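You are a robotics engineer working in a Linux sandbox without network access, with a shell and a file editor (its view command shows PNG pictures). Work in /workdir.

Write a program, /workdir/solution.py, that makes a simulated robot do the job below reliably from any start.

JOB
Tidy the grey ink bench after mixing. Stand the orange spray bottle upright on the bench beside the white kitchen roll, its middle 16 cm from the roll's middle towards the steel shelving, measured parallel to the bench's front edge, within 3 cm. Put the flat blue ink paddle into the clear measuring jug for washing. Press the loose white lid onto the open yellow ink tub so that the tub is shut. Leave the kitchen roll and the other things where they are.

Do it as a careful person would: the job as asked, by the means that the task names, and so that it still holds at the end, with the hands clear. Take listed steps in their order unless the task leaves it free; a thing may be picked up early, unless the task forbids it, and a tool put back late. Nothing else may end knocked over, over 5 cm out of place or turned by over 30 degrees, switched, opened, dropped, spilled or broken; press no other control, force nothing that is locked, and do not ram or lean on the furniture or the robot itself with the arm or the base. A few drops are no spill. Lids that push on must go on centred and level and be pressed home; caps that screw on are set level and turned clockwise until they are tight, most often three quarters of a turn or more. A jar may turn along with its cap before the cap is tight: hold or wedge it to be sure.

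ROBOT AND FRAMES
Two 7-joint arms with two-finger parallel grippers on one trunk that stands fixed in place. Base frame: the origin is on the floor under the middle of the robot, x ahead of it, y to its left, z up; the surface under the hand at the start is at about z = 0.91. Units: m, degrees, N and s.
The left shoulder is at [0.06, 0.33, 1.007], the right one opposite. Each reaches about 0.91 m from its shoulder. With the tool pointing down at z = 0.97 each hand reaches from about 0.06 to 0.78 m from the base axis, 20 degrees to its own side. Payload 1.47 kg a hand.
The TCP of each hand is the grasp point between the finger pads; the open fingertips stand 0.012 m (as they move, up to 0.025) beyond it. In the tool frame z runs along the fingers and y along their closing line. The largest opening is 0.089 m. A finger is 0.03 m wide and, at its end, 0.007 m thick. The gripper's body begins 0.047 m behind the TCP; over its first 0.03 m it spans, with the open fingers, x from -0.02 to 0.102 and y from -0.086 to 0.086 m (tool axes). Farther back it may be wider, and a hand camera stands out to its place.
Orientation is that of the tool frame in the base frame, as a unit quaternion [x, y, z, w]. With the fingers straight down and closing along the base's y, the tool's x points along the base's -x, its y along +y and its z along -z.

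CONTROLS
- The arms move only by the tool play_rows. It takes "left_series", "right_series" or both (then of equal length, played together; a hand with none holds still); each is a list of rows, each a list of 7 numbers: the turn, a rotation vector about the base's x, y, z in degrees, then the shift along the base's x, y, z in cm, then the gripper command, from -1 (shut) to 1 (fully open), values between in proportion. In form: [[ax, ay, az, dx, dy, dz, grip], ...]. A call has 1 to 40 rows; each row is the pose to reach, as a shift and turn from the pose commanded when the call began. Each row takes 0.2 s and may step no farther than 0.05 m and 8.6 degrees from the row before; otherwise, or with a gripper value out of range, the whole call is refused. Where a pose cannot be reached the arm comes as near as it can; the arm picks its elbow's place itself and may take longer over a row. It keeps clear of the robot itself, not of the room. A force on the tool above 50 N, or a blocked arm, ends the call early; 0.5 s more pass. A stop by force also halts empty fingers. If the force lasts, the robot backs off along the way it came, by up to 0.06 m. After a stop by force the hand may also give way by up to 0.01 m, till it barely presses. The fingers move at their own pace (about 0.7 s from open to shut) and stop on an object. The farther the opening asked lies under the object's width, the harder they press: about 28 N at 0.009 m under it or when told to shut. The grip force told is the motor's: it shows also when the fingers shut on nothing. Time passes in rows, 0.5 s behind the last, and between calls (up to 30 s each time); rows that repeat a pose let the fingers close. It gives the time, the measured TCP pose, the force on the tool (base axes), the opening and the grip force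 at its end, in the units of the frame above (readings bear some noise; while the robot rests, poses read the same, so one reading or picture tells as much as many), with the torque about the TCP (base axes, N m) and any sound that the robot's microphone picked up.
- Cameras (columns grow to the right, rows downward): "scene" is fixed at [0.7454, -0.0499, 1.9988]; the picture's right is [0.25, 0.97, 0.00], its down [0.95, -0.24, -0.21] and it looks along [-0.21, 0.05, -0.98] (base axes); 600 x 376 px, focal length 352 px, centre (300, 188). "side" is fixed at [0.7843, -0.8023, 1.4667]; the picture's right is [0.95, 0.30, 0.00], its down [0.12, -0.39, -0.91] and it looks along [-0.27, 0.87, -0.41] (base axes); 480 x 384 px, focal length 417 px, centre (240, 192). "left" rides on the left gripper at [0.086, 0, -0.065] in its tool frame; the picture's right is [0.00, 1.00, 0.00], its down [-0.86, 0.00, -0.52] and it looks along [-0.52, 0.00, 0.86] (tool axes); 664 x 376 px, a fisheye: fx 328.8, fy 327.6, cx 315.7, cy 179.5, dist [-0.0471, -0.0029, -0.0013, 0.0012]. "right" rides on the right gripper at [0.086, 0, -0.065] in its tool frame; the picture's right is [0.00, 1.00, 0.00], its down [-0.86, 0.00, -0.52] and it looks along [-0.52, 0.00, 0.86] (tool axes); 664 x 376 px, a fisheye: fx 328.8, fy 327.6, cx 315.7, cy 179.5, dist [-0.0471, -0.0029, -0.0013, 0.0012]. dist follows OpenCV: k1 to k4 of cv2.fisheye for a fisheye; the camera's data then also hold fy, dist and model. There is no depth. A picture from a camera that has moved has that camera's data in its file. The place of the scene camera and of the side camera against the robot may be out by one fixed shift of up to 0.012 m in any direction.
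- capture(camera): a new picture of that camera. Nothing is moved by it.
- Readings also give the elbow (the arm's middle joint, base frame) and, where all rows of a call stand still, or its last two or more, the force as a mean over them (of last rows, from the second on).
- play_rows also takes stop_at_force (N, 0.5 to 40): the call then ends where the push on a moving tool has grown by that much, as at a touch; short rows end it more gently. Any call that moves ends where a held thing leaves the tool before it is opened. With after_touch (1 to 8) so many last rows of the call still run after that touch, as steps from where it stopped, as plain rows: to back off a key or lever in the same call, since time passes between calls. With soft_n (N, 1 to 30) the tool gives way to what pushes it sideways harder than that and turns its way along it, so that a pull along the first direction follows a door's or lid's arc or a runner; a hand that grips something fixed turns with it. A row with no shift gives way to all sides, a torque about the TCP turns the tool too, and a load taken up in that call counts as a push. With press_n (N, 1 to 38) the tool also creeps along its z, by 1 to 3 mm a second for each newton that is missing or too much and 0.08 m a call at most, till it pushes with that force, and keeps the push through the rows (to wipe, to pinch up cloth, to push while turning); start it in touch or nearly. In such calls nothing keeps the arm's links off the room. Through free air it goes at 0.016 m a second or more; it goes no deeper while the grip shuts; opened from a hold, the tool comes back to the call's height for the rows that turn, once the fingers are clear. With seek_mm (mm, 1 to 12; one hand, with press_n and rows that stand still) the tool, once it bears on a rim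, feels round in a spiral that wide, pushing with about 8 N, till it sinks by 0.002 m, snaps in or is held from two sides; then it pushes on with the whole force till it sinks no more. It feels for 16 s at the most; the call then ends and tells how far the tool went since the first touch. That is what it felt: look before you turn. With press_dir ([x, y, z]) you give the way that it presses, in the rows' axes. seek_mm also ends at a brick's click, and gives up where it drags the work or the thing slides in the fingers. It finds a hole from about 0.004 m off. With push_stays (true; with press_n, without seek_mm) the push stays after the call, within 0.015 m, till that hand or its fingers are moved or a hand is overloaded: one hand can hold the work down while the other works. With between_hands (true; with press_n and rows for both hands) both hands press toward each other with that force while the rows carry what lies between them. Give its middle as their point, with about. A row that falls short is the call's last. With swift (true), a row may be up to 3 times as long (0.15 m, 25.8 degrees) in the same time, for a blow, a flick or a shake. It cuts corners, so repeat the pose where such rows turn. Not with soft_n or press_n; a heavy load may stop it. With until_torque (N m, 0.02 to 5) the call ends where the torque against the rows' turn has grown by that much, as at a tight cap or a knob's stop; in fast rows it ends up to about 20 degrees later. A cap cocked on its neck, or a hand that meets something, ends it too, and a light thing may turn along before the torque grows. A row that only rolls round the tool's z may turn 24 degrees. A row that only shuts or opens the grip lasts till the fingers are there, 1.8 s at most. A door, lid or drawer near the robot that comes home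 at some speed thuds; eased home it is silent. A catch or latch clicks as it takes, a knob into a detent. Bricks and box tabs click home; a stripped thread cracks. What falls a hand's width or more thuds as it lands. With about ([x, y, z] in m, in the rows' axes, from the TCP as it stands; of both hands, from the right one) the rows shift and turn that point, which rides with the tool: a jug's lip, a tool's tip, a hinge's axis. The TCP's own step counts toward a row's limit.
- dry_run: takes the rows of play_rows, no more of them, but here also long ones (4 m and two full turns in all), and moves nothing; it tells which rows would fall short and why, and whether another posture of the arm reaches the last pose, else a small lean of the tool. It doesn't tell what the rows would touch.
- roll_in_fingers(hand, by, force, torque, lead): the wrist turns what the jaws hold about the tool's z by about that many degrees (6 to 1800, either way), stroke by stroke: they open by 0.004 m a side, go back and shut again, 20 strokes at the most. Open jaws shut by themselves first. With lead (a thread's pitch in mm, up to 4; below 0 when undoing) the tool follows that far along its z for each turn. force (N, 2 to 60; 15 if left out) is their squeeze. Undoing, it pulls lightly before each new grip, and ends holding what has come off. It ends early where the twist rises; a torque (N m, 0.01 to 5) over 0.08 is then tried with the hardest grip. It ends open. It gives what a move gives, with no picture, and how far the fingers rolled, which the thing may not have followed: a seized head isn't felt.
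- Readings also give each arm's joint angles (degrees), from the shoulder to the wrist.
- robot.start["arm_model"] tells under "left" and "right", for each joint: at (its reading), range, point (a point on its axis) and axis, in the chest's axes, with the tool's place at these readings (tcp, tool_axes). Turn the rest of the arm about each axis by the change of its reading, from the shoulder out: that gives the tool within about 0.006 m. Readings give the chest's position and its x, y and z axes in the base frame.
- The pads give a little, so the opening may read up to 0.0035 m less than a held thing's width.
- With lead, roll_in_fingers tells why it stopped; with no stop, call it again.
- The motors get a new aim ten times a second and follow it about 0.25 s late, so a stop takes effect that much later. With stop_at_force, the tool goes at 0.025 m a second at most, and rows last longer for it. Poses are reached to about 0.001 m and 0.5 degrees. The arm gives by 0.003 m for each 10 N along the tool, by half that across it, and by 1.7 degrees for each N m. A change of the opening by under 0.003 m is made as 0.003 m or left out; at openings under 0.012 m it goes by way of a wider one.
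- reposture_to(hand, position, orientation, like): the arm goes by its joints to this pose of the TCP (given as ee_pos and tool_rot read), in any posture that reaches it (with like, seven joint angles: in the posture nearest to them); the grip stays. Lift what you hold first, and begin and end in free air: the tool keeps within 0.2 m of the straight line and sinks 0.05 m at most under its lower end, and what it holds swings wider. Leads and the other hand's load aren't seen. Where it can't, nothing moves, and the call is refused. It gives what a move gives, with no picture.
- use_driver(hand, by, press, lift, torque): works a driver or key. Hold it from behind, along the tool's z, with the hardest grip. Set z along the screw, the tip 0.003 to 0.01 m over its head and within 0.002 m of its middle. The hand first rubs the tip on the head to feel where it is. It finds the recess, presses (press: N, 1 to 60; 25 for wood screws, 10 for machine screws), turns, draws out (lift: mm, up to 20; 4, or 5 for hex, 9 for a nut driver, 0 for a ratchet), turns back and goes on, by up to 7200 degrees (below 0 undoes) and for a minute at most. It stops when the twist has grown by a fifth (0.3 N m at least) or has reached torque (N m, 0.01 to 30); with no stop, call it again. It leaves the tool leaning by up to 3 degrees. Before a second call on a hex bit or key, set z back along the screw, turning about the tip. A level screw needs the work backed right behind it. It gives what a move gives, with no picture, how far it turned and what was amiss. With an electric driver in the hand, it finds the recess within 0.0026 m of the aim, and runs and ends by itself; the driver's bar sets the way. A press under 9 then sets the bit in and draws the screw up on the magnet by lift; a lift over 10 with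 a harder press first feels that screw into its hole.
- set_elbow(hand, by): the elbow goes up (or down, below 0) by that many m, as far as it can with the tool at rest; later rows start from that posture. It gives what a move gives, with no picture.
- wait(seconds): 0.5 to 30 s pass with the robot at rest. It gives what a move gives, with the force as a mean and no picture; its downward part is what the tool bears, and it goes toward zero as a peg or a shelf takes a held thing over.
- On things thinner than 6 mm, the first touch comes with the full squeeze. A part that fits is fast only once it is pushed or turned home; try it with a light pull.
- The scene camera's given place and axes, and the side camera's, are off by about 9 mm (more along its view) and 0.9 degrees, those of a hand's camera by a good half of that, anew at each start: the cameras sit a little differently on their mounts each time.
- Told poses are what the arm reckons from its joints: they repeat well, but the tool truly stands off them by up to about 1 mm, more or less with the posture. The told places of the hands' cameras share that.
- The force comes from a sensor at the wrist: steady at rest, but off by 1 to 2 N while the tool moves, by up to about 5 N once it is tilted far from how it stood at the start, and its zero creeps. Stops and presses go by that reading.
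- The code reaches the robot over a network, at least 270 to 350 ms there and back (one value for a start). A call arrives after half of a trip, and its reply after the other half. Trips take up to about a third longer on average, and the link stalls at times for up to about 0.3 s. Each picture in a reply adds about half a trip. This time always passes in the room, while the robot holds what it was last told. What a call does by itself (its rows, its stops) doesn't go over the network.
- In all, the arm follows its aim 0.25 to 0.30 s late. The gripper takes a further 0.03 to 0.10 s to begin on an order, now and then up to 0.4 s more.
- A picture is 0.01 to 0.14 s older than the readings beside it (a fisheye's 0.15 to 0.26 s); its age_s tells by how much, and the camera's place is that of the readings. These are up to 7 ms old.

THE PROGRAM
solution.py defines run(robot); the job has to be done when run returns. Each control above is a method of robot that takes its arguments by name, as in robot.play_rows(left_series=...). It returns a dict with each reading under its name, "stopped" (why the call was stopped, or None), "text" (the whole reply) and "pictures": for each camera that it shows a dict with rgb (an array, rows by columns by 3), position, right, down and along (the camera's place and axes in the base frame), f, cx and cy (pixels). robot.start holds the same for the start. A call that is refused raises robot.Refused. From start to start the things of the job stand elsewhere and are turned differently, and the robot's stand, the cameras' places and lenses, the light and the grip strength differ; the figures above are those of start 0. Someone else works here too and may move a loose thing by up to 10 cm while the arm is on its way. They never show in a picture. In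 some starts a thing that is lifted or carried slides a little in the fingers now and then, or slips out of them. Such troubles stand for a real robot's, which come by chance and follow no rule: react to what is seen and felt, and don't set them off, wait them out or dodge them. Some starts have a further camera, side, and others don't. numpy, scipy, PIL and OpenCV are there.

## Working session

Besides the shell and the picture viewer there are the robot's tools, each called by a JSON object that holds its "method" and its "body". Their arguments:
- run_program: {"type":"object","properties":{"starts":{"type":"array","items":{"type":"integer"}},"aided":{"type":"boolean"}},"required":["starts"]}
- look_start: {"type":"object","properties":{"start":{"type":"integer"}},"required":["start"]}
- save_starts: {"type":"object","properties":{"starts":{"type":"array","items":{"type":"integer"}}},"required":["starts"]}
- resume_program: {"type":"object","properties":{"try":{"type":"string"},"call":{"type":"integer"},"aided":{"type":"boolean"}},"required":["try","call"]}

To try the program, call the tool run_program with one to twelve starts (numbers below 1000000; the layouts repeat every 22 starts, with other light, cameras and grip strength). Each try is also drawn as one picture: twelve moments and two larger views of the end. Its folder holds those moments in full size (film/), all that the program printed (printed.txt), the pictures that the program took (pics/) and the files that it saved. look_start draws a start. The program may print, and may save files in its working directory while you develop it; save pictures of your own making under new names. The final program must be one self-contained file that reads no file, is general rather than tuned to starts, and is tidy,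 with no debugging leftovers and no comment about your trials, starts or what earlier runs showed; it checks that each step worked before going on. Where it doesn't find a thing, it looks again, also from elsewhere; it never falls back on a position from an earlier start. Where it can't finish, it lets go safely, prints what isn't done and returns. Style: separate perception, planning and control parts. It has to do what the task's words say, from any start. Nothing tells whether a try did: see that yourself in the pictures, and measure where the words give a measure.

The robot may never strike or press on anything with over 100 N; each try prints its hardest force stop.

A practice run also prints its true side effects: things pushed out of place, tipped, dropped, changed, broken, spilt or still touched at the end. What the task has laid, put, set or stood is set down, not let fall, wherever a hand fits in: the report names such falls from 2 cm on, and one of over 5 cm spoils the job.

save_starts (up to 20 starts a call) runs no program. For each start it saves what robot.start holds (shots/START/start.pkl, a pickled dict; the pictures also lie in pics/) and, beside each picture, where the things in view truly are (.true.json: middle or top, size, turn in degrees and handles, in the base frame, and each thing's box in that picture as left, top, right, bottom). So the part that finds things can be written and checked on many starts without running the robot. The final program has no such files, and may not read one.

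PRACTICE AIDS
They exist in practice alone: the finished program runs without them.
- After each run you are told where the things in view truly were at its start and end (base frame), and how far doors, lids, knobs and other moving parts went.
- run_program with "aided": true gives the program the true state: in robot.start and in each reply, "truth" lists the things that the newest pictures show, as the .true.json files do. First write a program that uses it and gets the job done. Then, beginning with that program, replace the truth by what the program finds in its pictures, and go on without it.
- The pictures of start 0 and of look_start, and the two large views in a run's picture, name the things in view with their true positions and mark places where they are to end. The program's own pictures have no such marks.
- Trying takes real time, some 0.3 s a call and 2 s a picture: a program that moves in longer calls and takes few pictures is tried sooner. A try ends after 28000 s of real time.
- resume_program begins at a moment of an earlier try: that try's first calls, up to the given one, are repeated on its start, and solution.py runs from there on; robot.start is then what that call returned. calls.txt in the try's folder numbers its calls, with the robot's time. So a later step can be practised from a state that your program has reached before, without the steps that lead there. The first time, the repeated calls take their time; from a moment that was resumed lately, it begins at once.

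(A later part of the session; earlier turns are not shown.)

```bash
cd /workdir; wc -l src/*.py; cat src/p0_geometry.py
```

```text
   362 src/p0_geometry.py
   205 src/p1a_views.py
   264 src/p1b_find.py
   144 src/p1c_eyes.py
   249 src/p2a_paths.py
   294 src/p2b_places.py
   174 src/p2c_lid.py
   137 src/p3a_state.py
   515 src/p4_job.py
  2344 total
"""Tidy the ink bench: stand the spray bottle beside the kitchen roll, put the
paddle into the measuring jug and press the lid onto the ink tub.

The file has five parts: geometry, perception, planning, control and the job.
Lengths are in metres, angles in radians, poses are 4 x 4 matrices in the base
frame, and most functions work on whole arrays of points or poses at once.
"""
import copy
import itertools
from contextlib import suppress
from functools import cached_property
from typing import Callable, NamedTuple

import cv2
import numpy as np
from scipy.ndimage import map_coordinates
from scipy.optimize import least_squares
from scipy.spatial import ConvexHull
from scipy.spatial.transform import Rotation
from scipy.special import expit, ndtr

# =============================================================================
# Geometry: poses, the shapes of the things and the shape of the robot
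# =============================================================================

X, Y, Z = np.eye(3)
DEG = np.pi / 180
HANDS = ("left", "right")
OTHER = {"left": "right", "right": "left"}
SIDE = {"left": 1.0, "right": -1.0}
BENCH = 0.91
OPEN = 0.0887


class Setback(Exception):
    """A step did not go as planned and has to be thought through again."""


def norm(vectors):
    return np.sqrt(np.einsum("...i,...i->...", vectors, vectors))


def unit(vectors):
    vectors = np.asarray(vectors, float)
    return vectors / (norm(vectors)[..., None] + 1e-12)


def rotation(vectors):
    """Rotation matrices from rotation vectors."""
    vectors = np.asarray(vectors, float)
    matrices = Rotation.from_rotvec(vectors.reshape(-1, 3)).as_matrix()
    return matrices.reshape(vectors.shape + (3,))


def rotation_vector(matrices):
    vectors = Rotation.from_matrix(matrices.reshape(-1, 3, 3)).as_rotvec()
    return vectors.reshape(matrices.shape[:-1])


def about(axis, angles):
    return rotation(np.multiply.outer(angles, axis))


def axes_from(z, x):
    """The frame with this z axis whose x axis lies nearest to the given one."""
    z, x = np.broadcast_arrays(unit(z), np.asarray(x, float))
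    y = unit(np.cross(z, x))
    return np.stack([np.cross(y, z), y, z], -1)


def pose(position=(0, 0, 0), axes=np.eye(3)):
    position = np.asarray(position, float)
    count = np.broadcast_shapes(position.shape[:-1], axes.shape[:-2])
    result = np.zeros(count + (4, 4))
    result[..., :3, :3], result[..., :3, 3], result[..., 3, 3] = axes, position, 1
    return result


def place_of(poses):
    return poses[..., :3, 3]


def axes_of(poses):
    return poses[..., :3, :3]


def shifted(poses, by):
    return pose(place_of(poses) + by, axes_of(poses))


def backed(poses, by):
    """Tool poses drawn back along the fingers."""
    return shifted(poses, -by * poses[..., :3, 2])


def inverse(poses):
    return np.linalg.inv(poses)


def transform(poses, points):
    """Points (..., n, 3) given in the frames of poses (..., 4, 4)."""
    return points @ axes_of(poses).swapaxes(-1, -2) + place_of(poses)[..., None, :]


def seen_from(one_pose, points):
    return (points - place_of(one_pose)) @ axes_of(one_pose)


def on_bench(x, y, yaw=0.0):
    return pose(np.stack(np.broadcast_arrays(x, y, BENCH), -1), about(Z, yaw))


def at_height(poses, height):
    return shifted(poses, (BENCH + height - poses[..., 2, 3:]) * Z)


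def combine(*sides):
    """Signed distance from the signed distances along perpendicular directions."""
    sides = np.array(np.broadcast_arrays(*sides))
    return np.sqrt((np.maximum(sides, 0) ** 2).sum(0)) + np.minimum(sides.max(0), 0)


def circle(count):
    angles = np.arange(count) * 2 * np.pi / count
    return np.c_[np.cos(angles), np.sin(angles), np.zeros(count)]


def lathed(*levels):
    """Corners of a round or oval piece, from (height, half width[, half depth]) levels."""
    return np.vstack([circle(32) * (level[1], level[-1], 0) + level[0] * Z for level in levels])


def mirrored(*corners):
    """Corners of a piece that is symmetric about its xz plane."""
    return np.vstack([np.array(corners) * (1, y, 1) for y in (-1, 1)])


def block(xs, half_width, zs):
    return mirrored(*itertools.product(xs, [half_width], zs))


def laid(corners):
    """An upright piece laid down along x."""
    return corners[..., [2, 0, 1]]


class Shape:
    """A union of convex pieces; the plain ones don't have the thing's telling colour."""

    def __init__(self, *coloured, plain=()):
        self.coloured, self.pieces = len(coloured), coloured + plain
        self.planes = [np.unique(ConvexHull(piece).equations.round(6), axis=0)
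                       for piece in self.pieces]
        self.corners = np.vstack(self.pieces)
        self.middle = (self.corners.min(0) + self.corners.max(0)) / 2
        self.radius = norm(self.corners - self.middle).max()

    def middle_at(self, poses):
        return transform(poses, self.middle[None])[..., 0, :]

    def distance(self, points):
        result = norm(points - self.middle) - self.radius
        near = result < 0.08
        result[near] = np.min([(points[near] @ planes[:, :3].T + planes[:, 3]).max(1)
                               for planes in self.planes], 0)
        return result


# Round things and the brush have their origin on the bench, and the jug's x points
# to its handle. The bottle's x runs from its foot to its head and its y towards the
# trigger. The paddle's x runs from its middle to the blade and its y across it.

TUB_RADIUS, TUB_HEIGHT, INK_LEVEL = 0.061, 0.107, 0.068
LID_RADIUS, LID_HEIGHT = 0.065, 0.0095
ROLL_RADIUS, ROLL_HEIGHT = 0.056, 0.23
LID_SEAT = TUB_HEIGHT - 0.005
JUG_RADIUS, JUG_HEIGHT, JUG_FLOOR = 0.058, 0.145, 0.006
PADDLE_HALF, HANDLE_WIDTH, BOTTLE_WIDTH, BOTTLE_DEPTH = 0.125, 0.022, 0.08, 0.052

SHAPES = {
    "bottle": Shape(
        laid(lathed((0.0, 0.0395, 0.025), (0.005, 0.0408, 0.0265), (0.0735, 0.041, 0.0265),
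                    (0.085, 0.0385, 0.026), (0.1, 0.032, 0.023), (0.135, 0.0135))),
        laid(lathed((0.131, 0.0135), (0.166, 0.0135))),
        laid(lathed((0.1635, 0.0165), (0.19, 0.0165))),
        laid(block((0.039, 0.044), 0.007, (0.156, 0.195))),
        laid(block((0.046, 0.0555), 0.007, (0.206, 0.22))),
        plain=(laid(block((-0.042, 0.046), 0.015, (0.19, 0.225))),)),
    "paddle": Shape(
        block((-PADDLE_HALF, 0.04), 0.011, (-0.005, 0.005)),
        mirrored(*[(x, y, z) for x, y in ((0.04, 0.011), (0.06, 0.022), (PADDLE_HALF, 0.022))
                   for z in (-0.002, 0.002)])),
    "brush": Shape(
        mirrored(*[(x, y, z) for x, y in ((-0.08, 0.028), (0.045, 0.031), (0.081, 0.004))
                   for z in (0.018, 0.038)]),
        mirrored((-0.076, 0.015, 0.04), (-0.068, 0.015, 0.074), (-0.055, 0.009, 0.084),
                 (0.036, 0.009, 0.084), (0.05, 0.015, 0.072), (0.064, 0.015, 0.04)),
        plain=(block((-0.075, 0.06), 0.028, (0.0, 0.02)),)),
    "jug": Shape(
        lathed((0.0, 0.051), (JUG_HEIGHT, JUG_RADIUS + 0.002)),
        block((-0.072, 0.102), 0.014, (0.12, JUG_HEIGHT)),
        block((0.08, 0.102), 0.014, (0.04, JUG_HEIGHT))),
    "tub": Shape(lathed((0.0, 0.055), (TUB_HEIGHT, TUB_RADIUS))),
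    "lid": Shape(lathed((0.0, LID_RADIUS), (LID_HEIGHT, LID_RADIUS))),
    "roll": Shape(lathed((0.0, ROLL_RADIUS), (ROLL_HEIGHT, ROLL_RADIUS))),
}

# The poses in which things come to rest, on a bench whose top is at zero.
FACES = pose(axes=about(X, np.array([0, np.pi])))
LYING = {"bottle": pose(0.032 * Z, about(Y, 5 * DEG)) @ FACES, "paddle": pose(0.0055 * Z) @ FACES}
RESTS = {"bottle": (*LYING["bottle"], pose(axes=about(Y, -90 * DEG))),
         "paddle": LYING["paddle"], "brush": (pose(),)}

# Balls (x, y, z, radius) that cover what a hand may carry.
LOAD_BALLS = {
    "bottle": np.array(
        [(x, y, 0, 0.028) for x in (0.02, 0.05, 0.08) for y in (-0.016, 0.016)]
        + [(0.12, 0, 0, 0.026), (0.16, 0, 0, 0.02), (0.165, 0.042, 0, 0.013)]
        + [(0.207, y, 0, 0.021) for y in (-0.026, 0.008, 0.042)]),
    "paddle": np.array(
        [(x, 0, 0, 0.012) for x in np.arange(-0.115, 0.06, 0.03)]
        + [(x, y, 0, 0.012) for x in (0.08, 0.115) for y in (-0.012, 0.012)]),
    "lid": np.c_[circle(20) * (LID_RADIUS - 0.005) + 0.005 * Z, np.full(20, 0.006)],
}

# Balls (joint, x, y, z, radius) round the right arm's links; the left mirrors them.
LINK_BALLS = np.array([
    (0, 0, 0, -0.1, 0.06), (0, 0, 0, 0, 0.065),
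    (1, 0, 0.09, 0, 0.06), (1, 0, 0.09, 0.08, 0.06), (1, 0, 0, 0.12, 0.06),
    (1, 0, 0, 0.2, 0.06), (2, 0, 0, -0.04, 0.06), (2, 0.0525, 0, 0, 0.065),
    (3, 0, -0.07, 0, 0.06), (3, -0.04, -0.07, 0.07, 0.06), (3, -0.0775, 0, 0.1, 0.055),
    (3, -0.0775, 0, 0.16, 0.055), (4, 0, -0.025, -0.135, 0.05), (4, 0, -0.055, -0.07, 0.045),
    (4, 0, -0.05, 0, 0.05), (5, 0, 0.005, 0, 0.055), (5, -0.076, 0, -0.012, 0.05),
    (5, -0.076, 0, 0.045, 0.05)])
FINGER_BALLS = 12
CAMERA_IN_TOOL = pose((0.086, 0, -0.065), axes_from((-0.52, 0, 0.86), Y))


def fingertip_reach(opening):
    """How far the fingertips stand beyond the TCP."""
    return np.interp(opening, (0, 0.022, 0.045, 0.067, OPEN),
                     (0.0246, 0.0256, 0.024, 0.020, 0.0125))


def hand_balls(opening):
    """Balls round the gripper in the tool frame, those of the fingers first."""
    tip, half = fingertip_reach(opening), opening / 2
    balls = [(x * (0.015 - radius), y * (half + radius), tip - back, radius)
             for back, radius in ((0.004, 0.004), (0.02, 0.008), (0.04, 0.01))
             for x in (-1, 1) for y in (-1, 1)]
    for y in (-1, 1):
        balls += [(0, y * (half + 0.018), tip - 0.056, 0.017),               # knuckles
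                  (0, y * (0.047 + 0.62 * half), tip - 0.078, 0.016),
                  (-0.012, y * 0.014, -0.057, 0.011), (0.012, y * 0.014, -0.057, 0.011),
                  (0, y * 0.028, -0.075, 0.027), (0, y * 0.024, -0.11, 0.033),  # body
                  (0, y * 0.018, -0.15, 0.042),
                  (-0.049, y * 0.009, -0.092, 0.012), (-0.049, y * 0.009, -0.114, 0.012)]
    balls += [(0.09, 0, -0.078, 0.026), (0.064, 0, -0.115, 0.026)]           # camera
    return np.array(balls)


class Arm:
    """Kinematics of one arm, for many postures at once."""

    def __init__(self, hand, start):
        model = start["arm_model"][hand]
        chest = pose(start["chest position"], np.array(start["chest axes"]).T)
        points = transform(chest, np.array(model["point"] + [model["tcp"]]))
        axes = unit(model["axis"]) @ axes_of(chest).T
        tool = axes_of(chest) @ np.array(model["tool_axes"]).T
        for i, reading in enumerate(model["at"]):
            undo = rotation(-axes[i] * reading * DEG)
            points[i + 1:] = (points[i + 1:] - points[i]) @ undo.T + points[i]
            axes[i + 1:] = axes[i + 1:] @ undo.T
            tool = undo @ tool
        self.shoulder, self.links, self.axes = points[0], np.diff(points, axis=0), axes
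        self.tool = axes_from(tool[:, 2], tool[:, 0])
        self.cross = np.cross(np.eye(3), axes[:, None])
        self.limits = np.array(model["range"]).T * DEG
        self.link_balls = LINK_BALLS * (1, 1, -SIDE[hand], 1, 1)

    def frames(self, joints):
        """Places (n, 8, 3) and axes (n, 8, 3, 3) of the seven joints and the tool."""
        sin, cos = np.sin(joints)[..., None, None], np.cos(joints)[..., None, None]
        turns = np.eye(3) + sin * self.cross + (1 - cos) * (self.cross @ self.cross)
        places, axes = [np.tile(self.shoulder, (len(joints), 1))], [turns[:, 0]]
        for i in range(7):
            places.append(places[-1] + axes[-1] @ self.links[i])
            axes.append(axes[-1] @ (turns[:, i + 1] if i < 6 else self.tool))
        return np.stack(places, 1), np.stack(axes, 1)

    def follow(self, joints, paths):
        """Joints (n, k, 7) with which the controller would track tool paths
        (n, k, 4, 4), moving them as little as it can, and by how much it misses."""
        joints = np.broadcast_to(joints, (len(paths), 7))
        postures, misses = [], []
        for targets in paths.swapaxes(0, 1):
            for _ in range(3):
                places, axes = self.frames(joints)
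                turn = np.cross(axes[:, 7], axes_of(targets), axis=1).sum(2) / 2
                error = np.hstack([place_of(targets) - places[:, 7], 0.25 * turn])
                spin = np.einsum("nijk,ik->nij", axes[:, :7], self.axes)
                sweep = np.cross(spin, places[:, 7:] - places[:, :7])
                jacobian = np.concatenate([sweep, 0.25 * spin], 2)
                gram = jacobian.swapaxes(1, 2) @ jacobian + 2e-5 * np.eye(6)
                step = (jacobian @ np.linalg.solve(gram, error[..., None]))[..., 0]
                joints = joints + step / np.maximum(1, norm(step) / 0.5)[:, None]
            postures.append(joints)
            misses.append(norm(error))
        return np.stack(postures, 1), np.stack(misses, 1)

    def balls(self, joints, opening):
        """Centres (n, m, 3) and radii (m) of the balls round the hand, then the arm."""
        places, axes = self.frames(joints)
        hand = hand_balls(opening)
        balls = np.vstack([hand, self.link_balls[:, 1:]])
        link = np.r_[np.full(len(hand), 7), self.link_balls[:, 0]].astype(int)
        offsets = np.einsum("nmij,mj->nmi", axes[:, link], balls[:, :3])
        return places[:, link] + offsets, balls[:, 3]


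def raised(lids):
    """Whether lids are up at the tub's rim rather than down on the bench."""
    return bool(np.all(lids[..., 2, 3] > BENCH + TUB_HEIGHT / 2))


class Scene:
    """What is known of the bench and of the things on it."""

    def __init__(self):
        self.things, self.carried = {}, None
        self.front = self.wall = self.end = None

    def resting(self):
        return [name for name in self.things if name != self.carried]

    def distance(self, points, skip=()):
        """How far points are from the furniture and the things, the bench top apart."""
        x, y, z = np.moveaxis(points, -1, 0)
        if self.front is None:
            return np.minimum(combine(0.2 - x, z - BENCH - ROLL_HEIGHT - 0.03), 0.82 - x)
        shelving = combine(self.front + 0.15 - x, y - self.end)
        sundries = combine(self.front - x, y - self.end - 0.27, z - BENCH - 0.095)
        result = np.minimum(self.wall - x, np.minimum(shelving, sundries))
        for name, where in self.things.items():
            if name not in skip:
                result = np.minimum(result, SHAPES[name].distance(seen_from(where, points)))
        return result

    def covered(self):
        """Whether the lid lies on the tub."""
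        return {"tub", "lid"} <= set(self.resting()) and raised(self.things["lid"])

    def infer_tub(self):
        """A lid that lies up at the rim hides the tub, and tells where that is."""
        if "lid" in self.resting() and raised(self.things["lid"]):
            self.things["tub"] = at_height(self.things["lid"], 0.0)

    def inset(self, points):
        """How far inside the bench's outline points lie, seen from above."""
        x, y = points[..., 0], points[..., 1]
        return np.minimum(np.minimum(x - self.front, self.wall - x), y - self.end)
```

```bash
cd /workdir; cat src/p2a_paths.py
```

```text
# =============================================================================
# Planning: paths, grasps and places, rated on a model of the whole robot
# =============================================================================

BLOCKED = 1000.0
TRAITS = 15
WRIST = 0.247    # how far the wrist lies behind the TCP
EASY_POSTURE = np.array([0, -46, 0, 115, 0, 69, 0]) * DEG


def reaching(position, tilt, yaw=0.0):
    """Tool pose with the fingers raised forward from straight down, camera on top."""
    return pose(position, about(Z, yaw) @ about(Y, -tilt) @ axes_from(-Z, X))


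def ready_pose(hand):
    return reaching((0.40, 0.33 * SIDE[hand], 1.31), 42 * DEG)


def aside_pose(hand):
    return reaching((0.30, 0.45 * SIDE[hand], 1.36), 50 * DEG, -20 * DEG * SIDE[hand])


def blend(start, end, share, long_way=False):
    """Orientations (n, k, 3, 3) between two: the tool's axis swings over by the
    shortest way while the tool twists about it, the short or the long way round."""
    normal = np.cross(start[..., 2], end[..., 2])
    angle = np.arctan2(norm(normal), (start[..., 2] * end[..., 2]).sum(-1))
    swing = unit(normal) * angle[..., None]
    rest = (rotation(swing) @ start).swapaxes(-1, -2) @ end
    twist = np.arctan2(rest[..., 1, 0], rest[..., 0, 0])
    twist = twist - 2 * np.pi * np.sign(twist) * long_way
    swung = rotation(swing[..., None, :] * share[..., None]) @ start[..., None, :, :]
    return swung @ about(Z, twist[..., None] * share)


def line(start, end, steps=4, long_way=False):
    """Straight paths (..., steps, 4, 4) that begin one step after the start."""
    share = np.arange(1, steps + 1) / steps
    first, last = place_of(start)[..., None, :], place_of(end)[..., None, :]
    return pose(first + (last - first) * share[:, None],
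                blend(axes_of(start), axes_of(end), share, long_way))


def curves(start, ends, traits, steps=22):
    """An arched path from the start to each of the ends. Its shape follows from a row of
    TRAITS numbers, which are meant to be drawn from a normal distribution."""
    bulges, bow, shares = np.split(traits, (6, 9), 1)
    spread, early, late, begin, finish, way_round = ndtr(shares).T[..., None]
    time = np.arange(1, steps + 1) / steps
    share = (time + (1 - np.cos(np.pi * time)) / 2)[:, None] / 2
    first, last = place_of(start), place_of(ends)
    inner = [first + (last - first) * along + spread * (0.12 * Z + 0.11 * bulge) for along, bulge
             in ((0.4 * early, bulges[:, :3]), (0.2 + 0.75 * late, bulges[:, 3:]))]
    weights = (1 - share) ** (3, 2, 1, 0) * share ** (0, 1, 2, 3) * (1, 3, 3, 1)
    places = weights @ np.stack([np.broadcast_to(first, last.shape), *inner, last], 1)
    begin, finish = 0.35 * spread * begin, 0.35 * spread * finish
    turned = np.clip((share.T - begin) / (1 - begin - finish), 0, 1)
    axes = blend(axes_of(start), axes_of(ends), turned, way_round[:, 0] < 0.3)
    return pose(places, rotation((0.3 * spread * bow)[:, None] * np.sin(np.pi * share)) @ axes)


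class Leg(NamedTuple):
    """A stretch of motion, as alternative tool paths (n, k, 4, 4)."""
    paths: np.ndarray
    opening: float
    skip: tuple = ()          # things that are no obstacle to it
    load: np.ndarray = None   # balls round what is carried, in the tool frame
    low: bool = False         # the fingers are meant to come down to the bench
    alone: bool = False       # the other arm will not stand where it is now


class Stance(NamedTuple):
    """How an arm stands."""
    tool: np.ndarray
    joints: np.ndarray
    opening: float


class Route(NamedTuple):
    """A path, which of the ends it leads to, its cost and the joints when all is done."""
    path: np.ndarray
    index: int
    cost: float
    joints: np.ndarray


class Planner:
    """Finds motions for one arm at a time, given the scene and the robot's state."""

    def __init__(self, state, scene):
        self.state, self.scene, self.arms = state, scene, state.arms
        self.random = np.random.default_rng(0)

    def body(self, hand, joints, leg):
        """Centres (n, k, m, 3) and radii of the balls round the arm and its load."""
        centres, radii = self.arms[hand].balls(joints.reshape(-1, 7), leg.opening)
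        centres = centres.reshape(joints.shape[:2] + (-1, 3))
        if leg.load is not None:
            centres = np.concatenate([centres, transform(leg.paths, leg.load[:, :3])], 2)
            radii = np.r_[radii, leg.load[:, 3]]
        return centres, radii

    def gaps(self, centres, radii, leg, other_arm):
        """The room (n, k) round a body at each step of its paths."""
        first_link = len(hand_balls(0))
        gaps = self.scene.distance(centres, leg.skip)
        above = centres[..., 2] - BENCH
        above[..., first_link:first_link + 2] = 1.0
        if leg.low:
            fingers = above[..., :FINGER_BALLS]
            fingers[fingers > radii[:FINGER_BALLS] - 0.001] = 1.0
        gaps = np.minimum(np.minimum(gaps, above), norm(centres[..., :2]) - 0.06) - radii
        gaps = gaps.min(-1)
        if other_arm is not None:
            other, sizes = other_arm
            for i in range(FINGER_BALLS - 4, len(sizes)):
                apart = norm(centres - other[..., i, None, :]) - radii - sizes[i]
                gaps = np.minimum(gaps, apart.min(-1) - 0.005)
        return gaps

    def margin(self, hand, joints):
        """How far joint paths keep from the limits and from a stretched or folded elbow."""
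        low, high = self.arms[hand].limits
        margin = np.minimum(joints - low, high - joints)
        margin[..., 3] = np.minimum(joints[..., 3] - 15 * DEG, 162 * DEG - joints[..., 3])
        return np.maximum(margin.min((1, 2)), 0)

    def strain(self, hand, start, joints, misses):
        """Cost of joint paths: their length, and nearness to limits and singularities."""
        margin = self.margin(hand, joints)
        start = np.broadcast_to(start, joints[:, 0].shape)[:, None]
        steps = np.diff(joints, axis=1, prepend=start)
        straight_wrist = np.exp(-(joints[..., 5] / (12 * DEG)) ** 2).mean(1)
        twisted = (joints[:, -1, [2, 4]] ** 2).sum(1)
        cost = (0.08 * norm(steps).sum(1) + 0.3 * (steps ** 2).sum(2).max(1) + 0.1 * twisted
                + straight_wrist + np.exp(-margin / (8 * DEG)))
        return cost + BLOCKED * ((misses.max(1) > 0.002) | (margin < 3 * DEG))

    def rate(self, hand, start, leg, least=0.0):
        """End postures and costs of a leg's paths; less room than least blocks one."""
        joints, misses = self.arms[hand].follow(start, leg.paths)
        cost = self.strain(hand, start, joints, misses)
        able = cost < BLOCKED
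        if able.any():
            leg = leg._replace(paths=leg.paths[able])
            centres, radii = self.body(hand, joints[able], leg)
            other = None if leg.alone else self.state.balls(OTHER[hand])
            gaps = self.gaps(centres, radii, leg, other)
            tight = np.exp(-np.maximum(gaps, 0) / 0.012)
            cost[able] += 1.5 * (tight.max(1) + tight.mean(1)) + 8 * tight.max(1) ** 4
            cost[able] += BLOCKED * (gaps.min(1) < least)
            if leg.load is not None:
                cost[able] += self.hazard(centres[:, :, -len(leg.load):], leg)
        return joints[:, -1], cost

    def hazard(self, load, leg):
        """Cost of carrying things high, over other things, over the ink or off the bench."""
        height = load[..., 2].min(2) - BENCH
        outside = np.maximum(0.05 - self.scene.inset(load.mean(2)), 0)
        below = load * (1, 1, 0) + (BENCH + 0.03) * Z
        room = (self.scene.distance(below, leg.skip) - leg.load[:, 3]).min(2)
        cost = 8 * height + 40 * outside + 6 * expit(-room / 0.01)
        if "tub" in self.scene.things:
            from_ink = norm((load - place_of(self.scene.things["tub"]))[..., :2]).min(2)
            cost += 40 * np.maximum(TUB_RADIUS + 0.03 - from_ink, 0)
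        return cost.mean(1)

    def plausible(self, hand, tools, opening, skip=()):
        """Which tool poses are roughly in reach and leave the gripper itself free."""
        balls = hand_balls(opening)
        wrists = place_of(backed(tools, WRIST))
        able = (norm(wrists - self.arms[hand].shoulder) < 0.73) & (wrists[:, 2] > BENCH + 0.04)
        leg = Leg(tools[able, None], opening, skip, low=True)
        able[able] = self.gaps(transform(leg.paths, balls[:, :3]), balls[:, 3], leg, None)[:, 0] > 0
        return able

    def postures(self, hand, tools):
        """The joints with which the arm would come to tool poses, after swinging towards
        them. The tool twists the long way round where the wrist would run out of turn."""
        arm = self.arms[hand]
        x, y, _ = (place_of(backed(tools, WRIST)) - arm.shoulder).T
        swung = EASY_POSTURE + np.outer(np.arctan2(y, x), np.eye(7)[0])
        starts = pose(*(part[:, 7] for part in arm.frames(swung)))
        joints = arm.follow(swung, line(starts, tools, 7))[0][:, -1]
        wound = np.abs(joints[:, 6]) > arm.limits[1, 6] - 5 * DEG
        if wound.any():
            paths = line(starts[wound], tools[wound], 9, long_way=True)
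            joints[wound] = arm.follow(swung[wound], paths)[0][:, -1]
        return joints

    def stance(self, hand):
        return Stance(self.state.pose(hand), self.state.joints(hand), self.state.opening(hand))

    def room_at(self, hand, stance, leg):
        leg = leg._replace(paths=stance.tool[None, None])
        centres, radii = self.body(hand, stance.joints[None, None], leg)
        return self.gaps(centres, radii, leg, self.state.balls(OTHER[hand])).min()

    def route(self, hand, ends, skip=(), load=None, then=(), costs=0.0, tries=160,
              stance=None, homing=0.0, polish=0):
        """The best path through free air to one of the ends, from a stance or from where
        the arm is. The legs in then, which hold one path for each end, must be possible
        after it. Homing is how much it matters that the arm ends in an easy posture, and
        polish how many times the best paths are varied in search of better ones."""
        ends, stance = ends.reshape(-1, 4, 4), stance or self.stance(hand)
        leg = Leg(None, stance.opening, skip, load)
        least = min(self.room_at(hand, stance, leg) - 0.002, 0.003)

        def best_of(chosen, traits):
            paths = curves(stance.tool, ends[chosen], traits)
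            joints, cost = self.rate(hand, stance.joints, leg._replace(paths=paths), least)
            cost += np.broadcast_to(costs, len(ends))[chosen] + homing * norm(joints - EASY_POSTURE)
            for later in then:
                later = later._replace(paths=later.paths.reshape(len(ends), -1, 4, 4)[chosen])
                joints, more = self.rate(hand, joints, later)
                cost += more
            order = np.argsort(cost)[:8]
            route = Route(*(part[order[0]] for part in (paths, chosen, cost, joints)))
            return route, chosen[order], traits[order]

        for count in (tries, 3 * tries) if len(ends) else ():
            route, chosen, traits = best_of(np.arange(count) % len(ends),
                                            self.random.normal(size=(count, TRAITS)))
            if route.cost < BLOCKED:
                for _ in range(polish):
                    sizes = np.linspace(0, 0.8, 16)[:, None, None]
                    traits = traits + sizes * self.random.normal(size=(16, *traits.shape))
                    route, chosen, traits = best_of(np.tile(chosen, 16), np.vstack(traits))
                return route
        raise Setback(f"there is no free way for the {hand} hand")

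    def viewpoint(self, hand, target, distance, slant):
        """A path to where the hand's camera has a free look at a target, from about
        that distance; slant is how far from straight above it may well look."""
        count = 120
        lean = self.random.normal(0, slant, (count, 3)) * (1, 1, 0)
        eyes = target + unit(Z + lean) * distance * self.random.uniform(0.9, 1.5, (count, 1))
        rightward = about(Z, self.random.uniform(-4, 1, count)) @ X
        cameras = pose(eyes, axes_from(target - eyes, rightward))
        tools = cameras @ pose(axes=about(X, -0.12)) @ inverse(CAMERA_IN_TOOL)
        centres, radii = self.state.balls(OTHER[hand])
        sight = np.linspace(eyes, target, 12)[:-2]
        hidden = (norm(sight[..., None, :] - centres) - radii).min((0, 2)) < 0.03
        hidden |= self.scene.distance(sight[:-2]).min(0) < 0.0
        costs = 0.5 * norm(lean) / slant + 2 * norm(eyes - target) / distance + 5 * hidden
        return self.route(hand, tools, costs=costs, tries=3 * count)
```

```bash
cd /workdir; cat src/p2b_places.py
```

```text
# ----- Picking and placing the bottle and the paddle -----

BACK_OFF = 0.07
LIFT = np.array([-0.012, 0.0, 0.045])    # a little inwards, which spares a stretched arm
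APPROACH_OPENING = {"bottle": OPEN, "paddle": 0.052, "neck": 0.042}
NECK, NECK_WIDTH = 0.148 * X, 0.027    # in the bottle's frame
BOTTLE_FROM_ROLL = np.array([0.0, -0.16, 0.0])
# Closing line, distance from the foot, depth and cost. The bottle balances at 0.085 m.
BOTTLE_GRIPS = ((Z, 0.085, -0.012, 0.0), (Y, 0.085, 0.003, 0.35), (Y, 0.085, 0.0, 0.5),
                (Y, 0.085, -0.005, 3.5), (Y, 0.073, -0.002, 8.0))


class Options(NamedTuple):
    """Alternative poses, each with a cost and the offset from which it is approached."""
    poses: np.ndarray
    costs: np.ndarray
    rises: np.ndarray

    def take(self, index):
        return Options(*(part[index] for part in self))

    def best(self, count, extra=0.0):
        """The cheapest few that stay possible with these extra costs, which are added."""
        costs = self.costs + extra
        order = np.argsort(costs)[:count]
        return self._replace(costs=costs).take(order[costs[order] < BLOCKED])


def options(poses, costs=0.0, rise=LIFT):
    poses = np.reshape(poses, (-1, 4, 4))
    return Options(poses, np.zeros(len(poses)) + costs, np.tile(rise, (len(poses), 1)))


def grasp_axes(across, tilt, face, roll):
    """Tool axes that close across a thing and lean towards its x by a tilt."""
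    along = face * np.cross(X, across) * np.cos(tilt) + X * np.sin(tilt)
    return axes_from(along, np.cross(roll * across, along))


def grasps_of(name):
    """Tool poses in a thing's frame at which the fingers can take it."""
    grasps, costs, ways = [], [], list(itertools.product((-1, 1), (-1, 1)))
    for tilt, (face, roll) in itertools.product(np.arange(-35, 56, 5) * DEG, ways):
        if name == "bottle":
            for across, x, depth, cost in BOTTLE_GRIPS:
                middle = x * X + face * np.cross(X, across) * depth
                grasps.append(pose(middle, grasp_axes(across, tilt, face, roll)))
                costs.append(0.5 * tilt ** 2 + cost)
        else:
            for x in (-0.098, -0.082, -0.02):
                tip = x * X - face * (0.015 * abs(np.sin(tilt)) - 0.0043) * Z
                grasps.append(backed(pose(tip, grasp_axes(Y, tilt, face, roll)),
                                     fingertip_reach(HANDLE_WIDTH)))
                costs.append(1.2 * tilt ** 2 - 3 * x)
    body = hand_balls(APPROACH_OPENING[name])[FINGER_BALLS:]
    grasps = options(grasps, costs)
    room = (SHAPES[name].distance(transform(grasps.poses, body[:, :3])) - body[:, 3]).min(1)
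    return grasps.best(len(room), np.exp(-np.maximum(room, 0) / 0.004) + BLOCKED * (room < 0.002))


def neck_grasps():
    """Tool poses in the bottle's frame at which the fingertips can take its neck."""
    tilts, leans, rolls = np.array([*itertools.product(
        np.arange(-30, 31, 10) * DEG, np.arange(0, 360, 7.5) * DEG, (-1, 1))]).T
    axes = about(X, leans) @ grasp_axes(Y, tilts[:, None], 1, rolls[:, None])
    grasps = backed(pose(NECK, axes), fingertip_reach(NECK_WIDTH) - 0.008)
    return options(grasps, tilts ** 2)


def part_at(name, grasp):
    return "neck" if name == "bottle" and grasp[0, 3] > 0.12 else name


def held_width(name, grasp):
    """The opening that a grasp on a thing should give."""
    return {"bottle": np.hypot(BOTTLE_WIDTH * grasp[1, 1], BOTTLE_DEPTH * grasp[2, 1]),
            "paddle": HANDLE_WIDTH, "neck": NECK_WIDTH}[part_at(name, grasp)]


def room_for(name, poses, scene, skip=()):
    balls = LOAD_BALLS[name]
    return (scene.distance(transform(poses, balls[:, :3]), (name, *skip)) - balls[:, 3]).min(-1)


def crowding(room, scale):
    return 3 * np.exp(-np.maximum(room, 0) / scale) + BLOCKED * (room < 0.002)


def lift_for(name, scene):
    """The least lift that frees a thing from its neighbours."""
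    lifts = LIFT + np.arange(0, 0.1, 0.015)[:, None] * Z
    room = room_for(name, shifted(scene.things[name], lifts), scene)
    return lifts[np.minimum(room, 0.004).argmax()]


def bottle_goal(scene):
    return place_of(scene.things["roll"]) + BOTTLE_FROM_ROLL


def goals_of(name, scene):
    """The poses in which a thing counts as put away."""
    headings = about(Z, np.arange(0, 360, 15) * DEG)
    if name == "bottle":
        offsets = np.repeat(np.vstack([0 * X, 0.011 * circle(4)]), len(headings), 0)
        upright = np.tile(headings, (5, 1, 1)) @ axes_of(RESTS[name][-1])
        poses = pose(bottle_goal(scene) + offsets, upright) @ pose(-SHAPES[name].middle[1] / 2 * Y)
        room = room_for(name, poses, scene)
        return options(poses, 150 * norm(offsets) + crowding(room, 0.006), 0.05 * Z).best(120)
    lean = pose(axes=about(Y, 63 * DEG)) @ FACES
    tips = pose(place_of(scene.things["jug"]), headings) @ pose((0.026, 0, JUG_FLOOR + 0.001))
    poses = (tips[:, None] @ lean @ pose(-PADDLE_HALF * X)).reshape(-1, 4, 4)
    costs = crowding(room_for(name, poses, scene, skip=("jug",)), 0.01)
    if "tub" in scene.things:
        handle_ends = place_of(poses @ pose(-PADDLE_HALF * X))
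        apart = norm((handle_ends - place_of(scene.things["tub"]))[:, :2])
        costs += 25 * np.maximum(0.24 - apart, 0)
    return options(poses, costs, (JUG_HEIGHT + 0.02) * Z).best(48)


def spots_for(name, scene, random, count=500):
    """Free places where a thing can be laid down in between."""
    places = grid(((scene.front, 0.74), (-0.32, 0.5)), 0.008, BENCH).reshape(-1, 3)
    places = places[scene.distance(places + 0.005 * Z, (name,)) > 0.03]
    places = random.choice(places, 60 * count)
    poses = (pose(places, about(Z, random.uniform(-np.pi, np.pi, len(places))))
             @ pose(-SHAPES[name].middle[0] * X) @ random.choice(LYING[name], len(places)))
    inset = scene.inset(transform(poses, LOAD_BALLS[name][:, :3])).min(1) - 0.03
    room = np.minimum(room_for(name, poses, scene), inset)
    detour = norm(places - place_of(scene.things[name]))
    spots = options(poses, crowding(room, 0.015) + 2 * detour)
    return spots.take(np.flatnonzero(room > 0.01)[:count])


class Transfer(NamedTuple):
    """With which hand and grasp a thing is taken, the path to it and where it may go."""
    cost: float
    hand: str
    grasp: np.ndarray
    path: np.ndarray
    destinations: tuple    # groups of places; for a drag, the one pose in which it ends


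class Transfers:
    """Chooses hand, grasp and destination for a thing. Where no grasp serves both for
    picking it up and for its goal, it goes by way of a spot where it is taken anew."""

    RELAY_COST = 7.0

    def __init__(self, planner):
        self.planner, self.scene = planner, planner.scene
        self.failures = []    # thing, hand and grasp of each try that came to nothing

    def legs(self, name, tools, rises):
        """The straight ways out of grasping poses: back along the fingers, and up."""
        skip = (name,)
        return [Leg(np.concatenate([tools[:, None], line(tools, ends, 3)], 1),
                    APPROACH_OPENING[name], skip, low=True)
                for ends in (backed(tools, BACK_OFF), shifted(tools, rises))]

    def visits(self, hand, name, grasps, places):
        """Costs (grasps, places) of the hand holding the thing at each of the places."""
        tools = (places.poses[None] @ grasps.poses[:, None]).reshape(-1, 4, 4)
        rises = np.tile(places.rises, (len(grasps.poses), 1))
        costs = np.full(len(tools), BLOCKED)
        likely = self.planner.plausible(hand, tools, APPROACH_OPENING[name], (name,))
        if likely.any():
            joints = self.planner.postures(hand, tools[likely])
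            costs[likely] = sum(self.planner.rate(hand, joints, leg._replace(alone=True))[1]
                                for leg in self.legs(name, tools[likely], rises[likely])) / 2
            costs[costs >= BLOCKED / 2] = BLOCKED
        return costs.reshape(len(grasps.poses), len(places.poses))

    def cheapest_visits(self, hand, name, grasps, places):
        """For each grasp, the cost of the best of the places."""
        return (self.visits(hand, name, grasps, places) + places.costs).min(1, initial=BLOCKED)

    def destinations(self, name):
        """The goals, the spots from which one more transfer reaches a goal, and any other
        spots, each with the cost of what is then still to do."""
        goals, grasps = goals_of(name, self.scene), grasps_of(name)
        spots = spots_for(name, self.scene, self.planner.random)
        onward = np.full(len(spots.poses), BLOCKED)
        for hand in HANDS:
            last = grasps.best(24, self.cheapest_visits(hand, name, grasps, goals))
            leaving = self.visits(hand, name, last, spots) + last.costs[:, None]
            onward = np.minimum(onward, leaving.min(0, initial=BLOCKED))
        remote = 40 * np.abs(SHAPES[name].middle_at(spots.poses)[:, 0] - 0.5)
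        return (goals, spots.best(200, onward + self.RELAY_COST),
                spots.best(100, remote + 3 * self.RELAY_COST))

    def grasps(self, name, hand):
        """The grasps on a thing, those dearer that are like one that has failed."""
        grasps = grasps_of(name)
        alike = [norm(rotation_vector(axes_of(inverse(failed) @ grasps.poses))) < 12 * DEG
                 for *which, failed in self.failures if which == [name, hand]]
        return grasps._replace(costs=grasps.costs + 2 * np.sum(alike, 0))

    def picks(self, name, destinations):
        """Promising hands and grasps on the thing where it is now, with the grasps' costs."""
        here, choices = options(self.scene.things[name], rise=lift_for(name, self.scene)), []
        places = Options(*map(np.concatenate, zip(*destinations)))
        for hand in HANDS:
            grasps = self.grasps(name, hand)
            usable = grasps.best(40, self.visits(hand, name, grasps, here)[:, 0])
            for grasp in map(usable.take, np.arange(len(usable.poses))[:, None]):
                onward = self.cheapest_visits(hand, name, grasp, places)[0]
                choices.append((grasp.costs[0] + onward, hand, grasp.poses[0], grasp.costs[0]))
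        choices.sort(key=lambda choice: choice[0])
        return [choice for cost, *choice in choices[:24] if cost < BLOCKED]

    def plan(self, name):
        """The best transfer among those that were thought through to their end. A bottle
        that no hand can lift is dragged."""
        destinations, transfers = self.destinations(name), []
        for hand, grasp, cost in self.picks(name, destinations):
            if len(transfers) < 6:
                with suppress(Setback):
                    way, lifted = self.way_to_pick(hand, name, grasp)
                    onward, _ = self.way_to_place(hand, name, grasp, destinations, lifted)
                    cost += way.cost + onward.cost
                    transfers.append(Transfer(cost, hand, grasp, way.path, destinations))
        if not transfers and name == "bottle":
            return self.plan_drag()
        if not transfers:
            raise Setback(f"neither hand can take the {name}")
        return min(transfers, key=lambda transfer: transfer.cost)

    def drag_ends(self):
        """Places to which the bottle can be dragged, rated by how well it is taken there."""
        here, random = self.scene.things["bottle"], self.planner.random
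        neck = pose(transform(here, NECK[None])[0])
        moves = pose(random.uniform(-0.15, 0.15, (2000, 3)) * (1, 1, 0),
                     about(Z, random.normal(0, 12 * DEG, 2000)))
        ends = neck @ moves @ inverse(neck) @ here
        room = room_for("bottle", line(here, ends, 10), self.scene)
        free = room.min(1) >= min(room_for("bottle", here, self.scene), 0.005)
        inside = self.scene.inset(SHAPES["bottle"].middle_at(ends)) > 0.14
        ends = options(ends, crowding(room[:, -1], 0.015) + 10 * norm(place_of(moves)))
        ends, grasps = ends.best(150, BLOCKED * ~(free & inside)), grasps_of("bottle")
        taking = np.min([self.visits(hand, "bottle", grasps, ends) for hand in HANDS], 0)
        return ends.best(6, (taking + grasps.costs[:, None]).min(0))

    def plan_drag(self):
        """The best way to drag the bottle by its neck to a handier place."""
        here, opening = self.scene.things["bottle"], APPROACH_OPENING["neck"]
        ends, necks, drags = self.drag_ends(), neck_grasps(), []
        for hand in HANDS:
            usable = self.planner.plausible(hand, here @ necks.poses, opening)
            which, where = np.nonzero(np.outer(usable, ends.costs))
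            first, last = here @ necks.poses[which], ends.poses[where] @ necks.poses[which]
            legs = [Leg(line(backed(first, BACK_OFF), first), opening, low=True)] + [
                Leg(paths, opening, ("bottle",), low=True)
                for paths in (line(first, last), line(last, backed(last, BACK_OFF)))]
            with suppress(Setback):
                way = self.planner.route(
                    hand, backed(first, BACK_OFF), then=legs, tries=400, polish=2,
                    costs=necks.costs[which] + ends.costs[where],
                    stance=self.planner.stance(hand)._replace(opening=opening))
                drags.append(Transfer(way.cost, hand, necks.poses[which[way.index]], way.path,
                                      ends.poses[where[way.index]]))
        if not drags:
            raise Setback("neither hand can take the bottle")
        return min(drags, key=lambda drag: drag.cost)

    def way_to_pick(self, hand, name, grasp):
        """The route to just before a grasp, and the arm's stance once the thing is lifted."""
        tool = self.scene.things[name] @ grasp
        back, up = self.legs(name, tool[None], lift_for(name, self.scene))
        stance = self.planner.stance(hand)._replace(opening=APPROACH_OPENING[name])
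        way = self.planner.route(hand, back.paths[:, -1], stance=stance,
                                 then=(back._replace(paths=back.paths[:, ::-1]), up))
        return way, Stance(up.paths[0, -1], way.joints, held_width(name, grasp))

    def way_to_place(self, hand, name, grasp, destinations, stance=None):
        """The route with the thing to above a place, and that place. The destinations
        are groups of places, the better kinds first."""
        balls = LOAD_BALLS[name]
        load = np.c_[seen_from(grasp, balls[:, :3]), balls[:, 3]]
        ways = []
        for places in destinations:
            places = places.best(10, self.visits(hand, name, options(grasp), places)[0])
            if len(places.poses) and not any(way.cost < 3 * places.costs[0] for way, _ in ways):
                back, up = self.legs(name, places.poses @ grasp, places.rises)
                with suppress(Setback):
                    way = self.planner.route(hand, up.paths[:, -1], (name,), load, tries=300,
                                             then=(up._replace(paths=up.paths[:, ::-1]), back),
                                             costs=2 * places.costs, stance=stance,
                                             polish=1 if stance else 5)
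                    ways.append((way, places.poses[way.index]))
        if not ways:
            raise Setback(f"there is nowhere to put the {name} as it is held")
        return min(ways, key=lambda choice: choice[0].cost)
```

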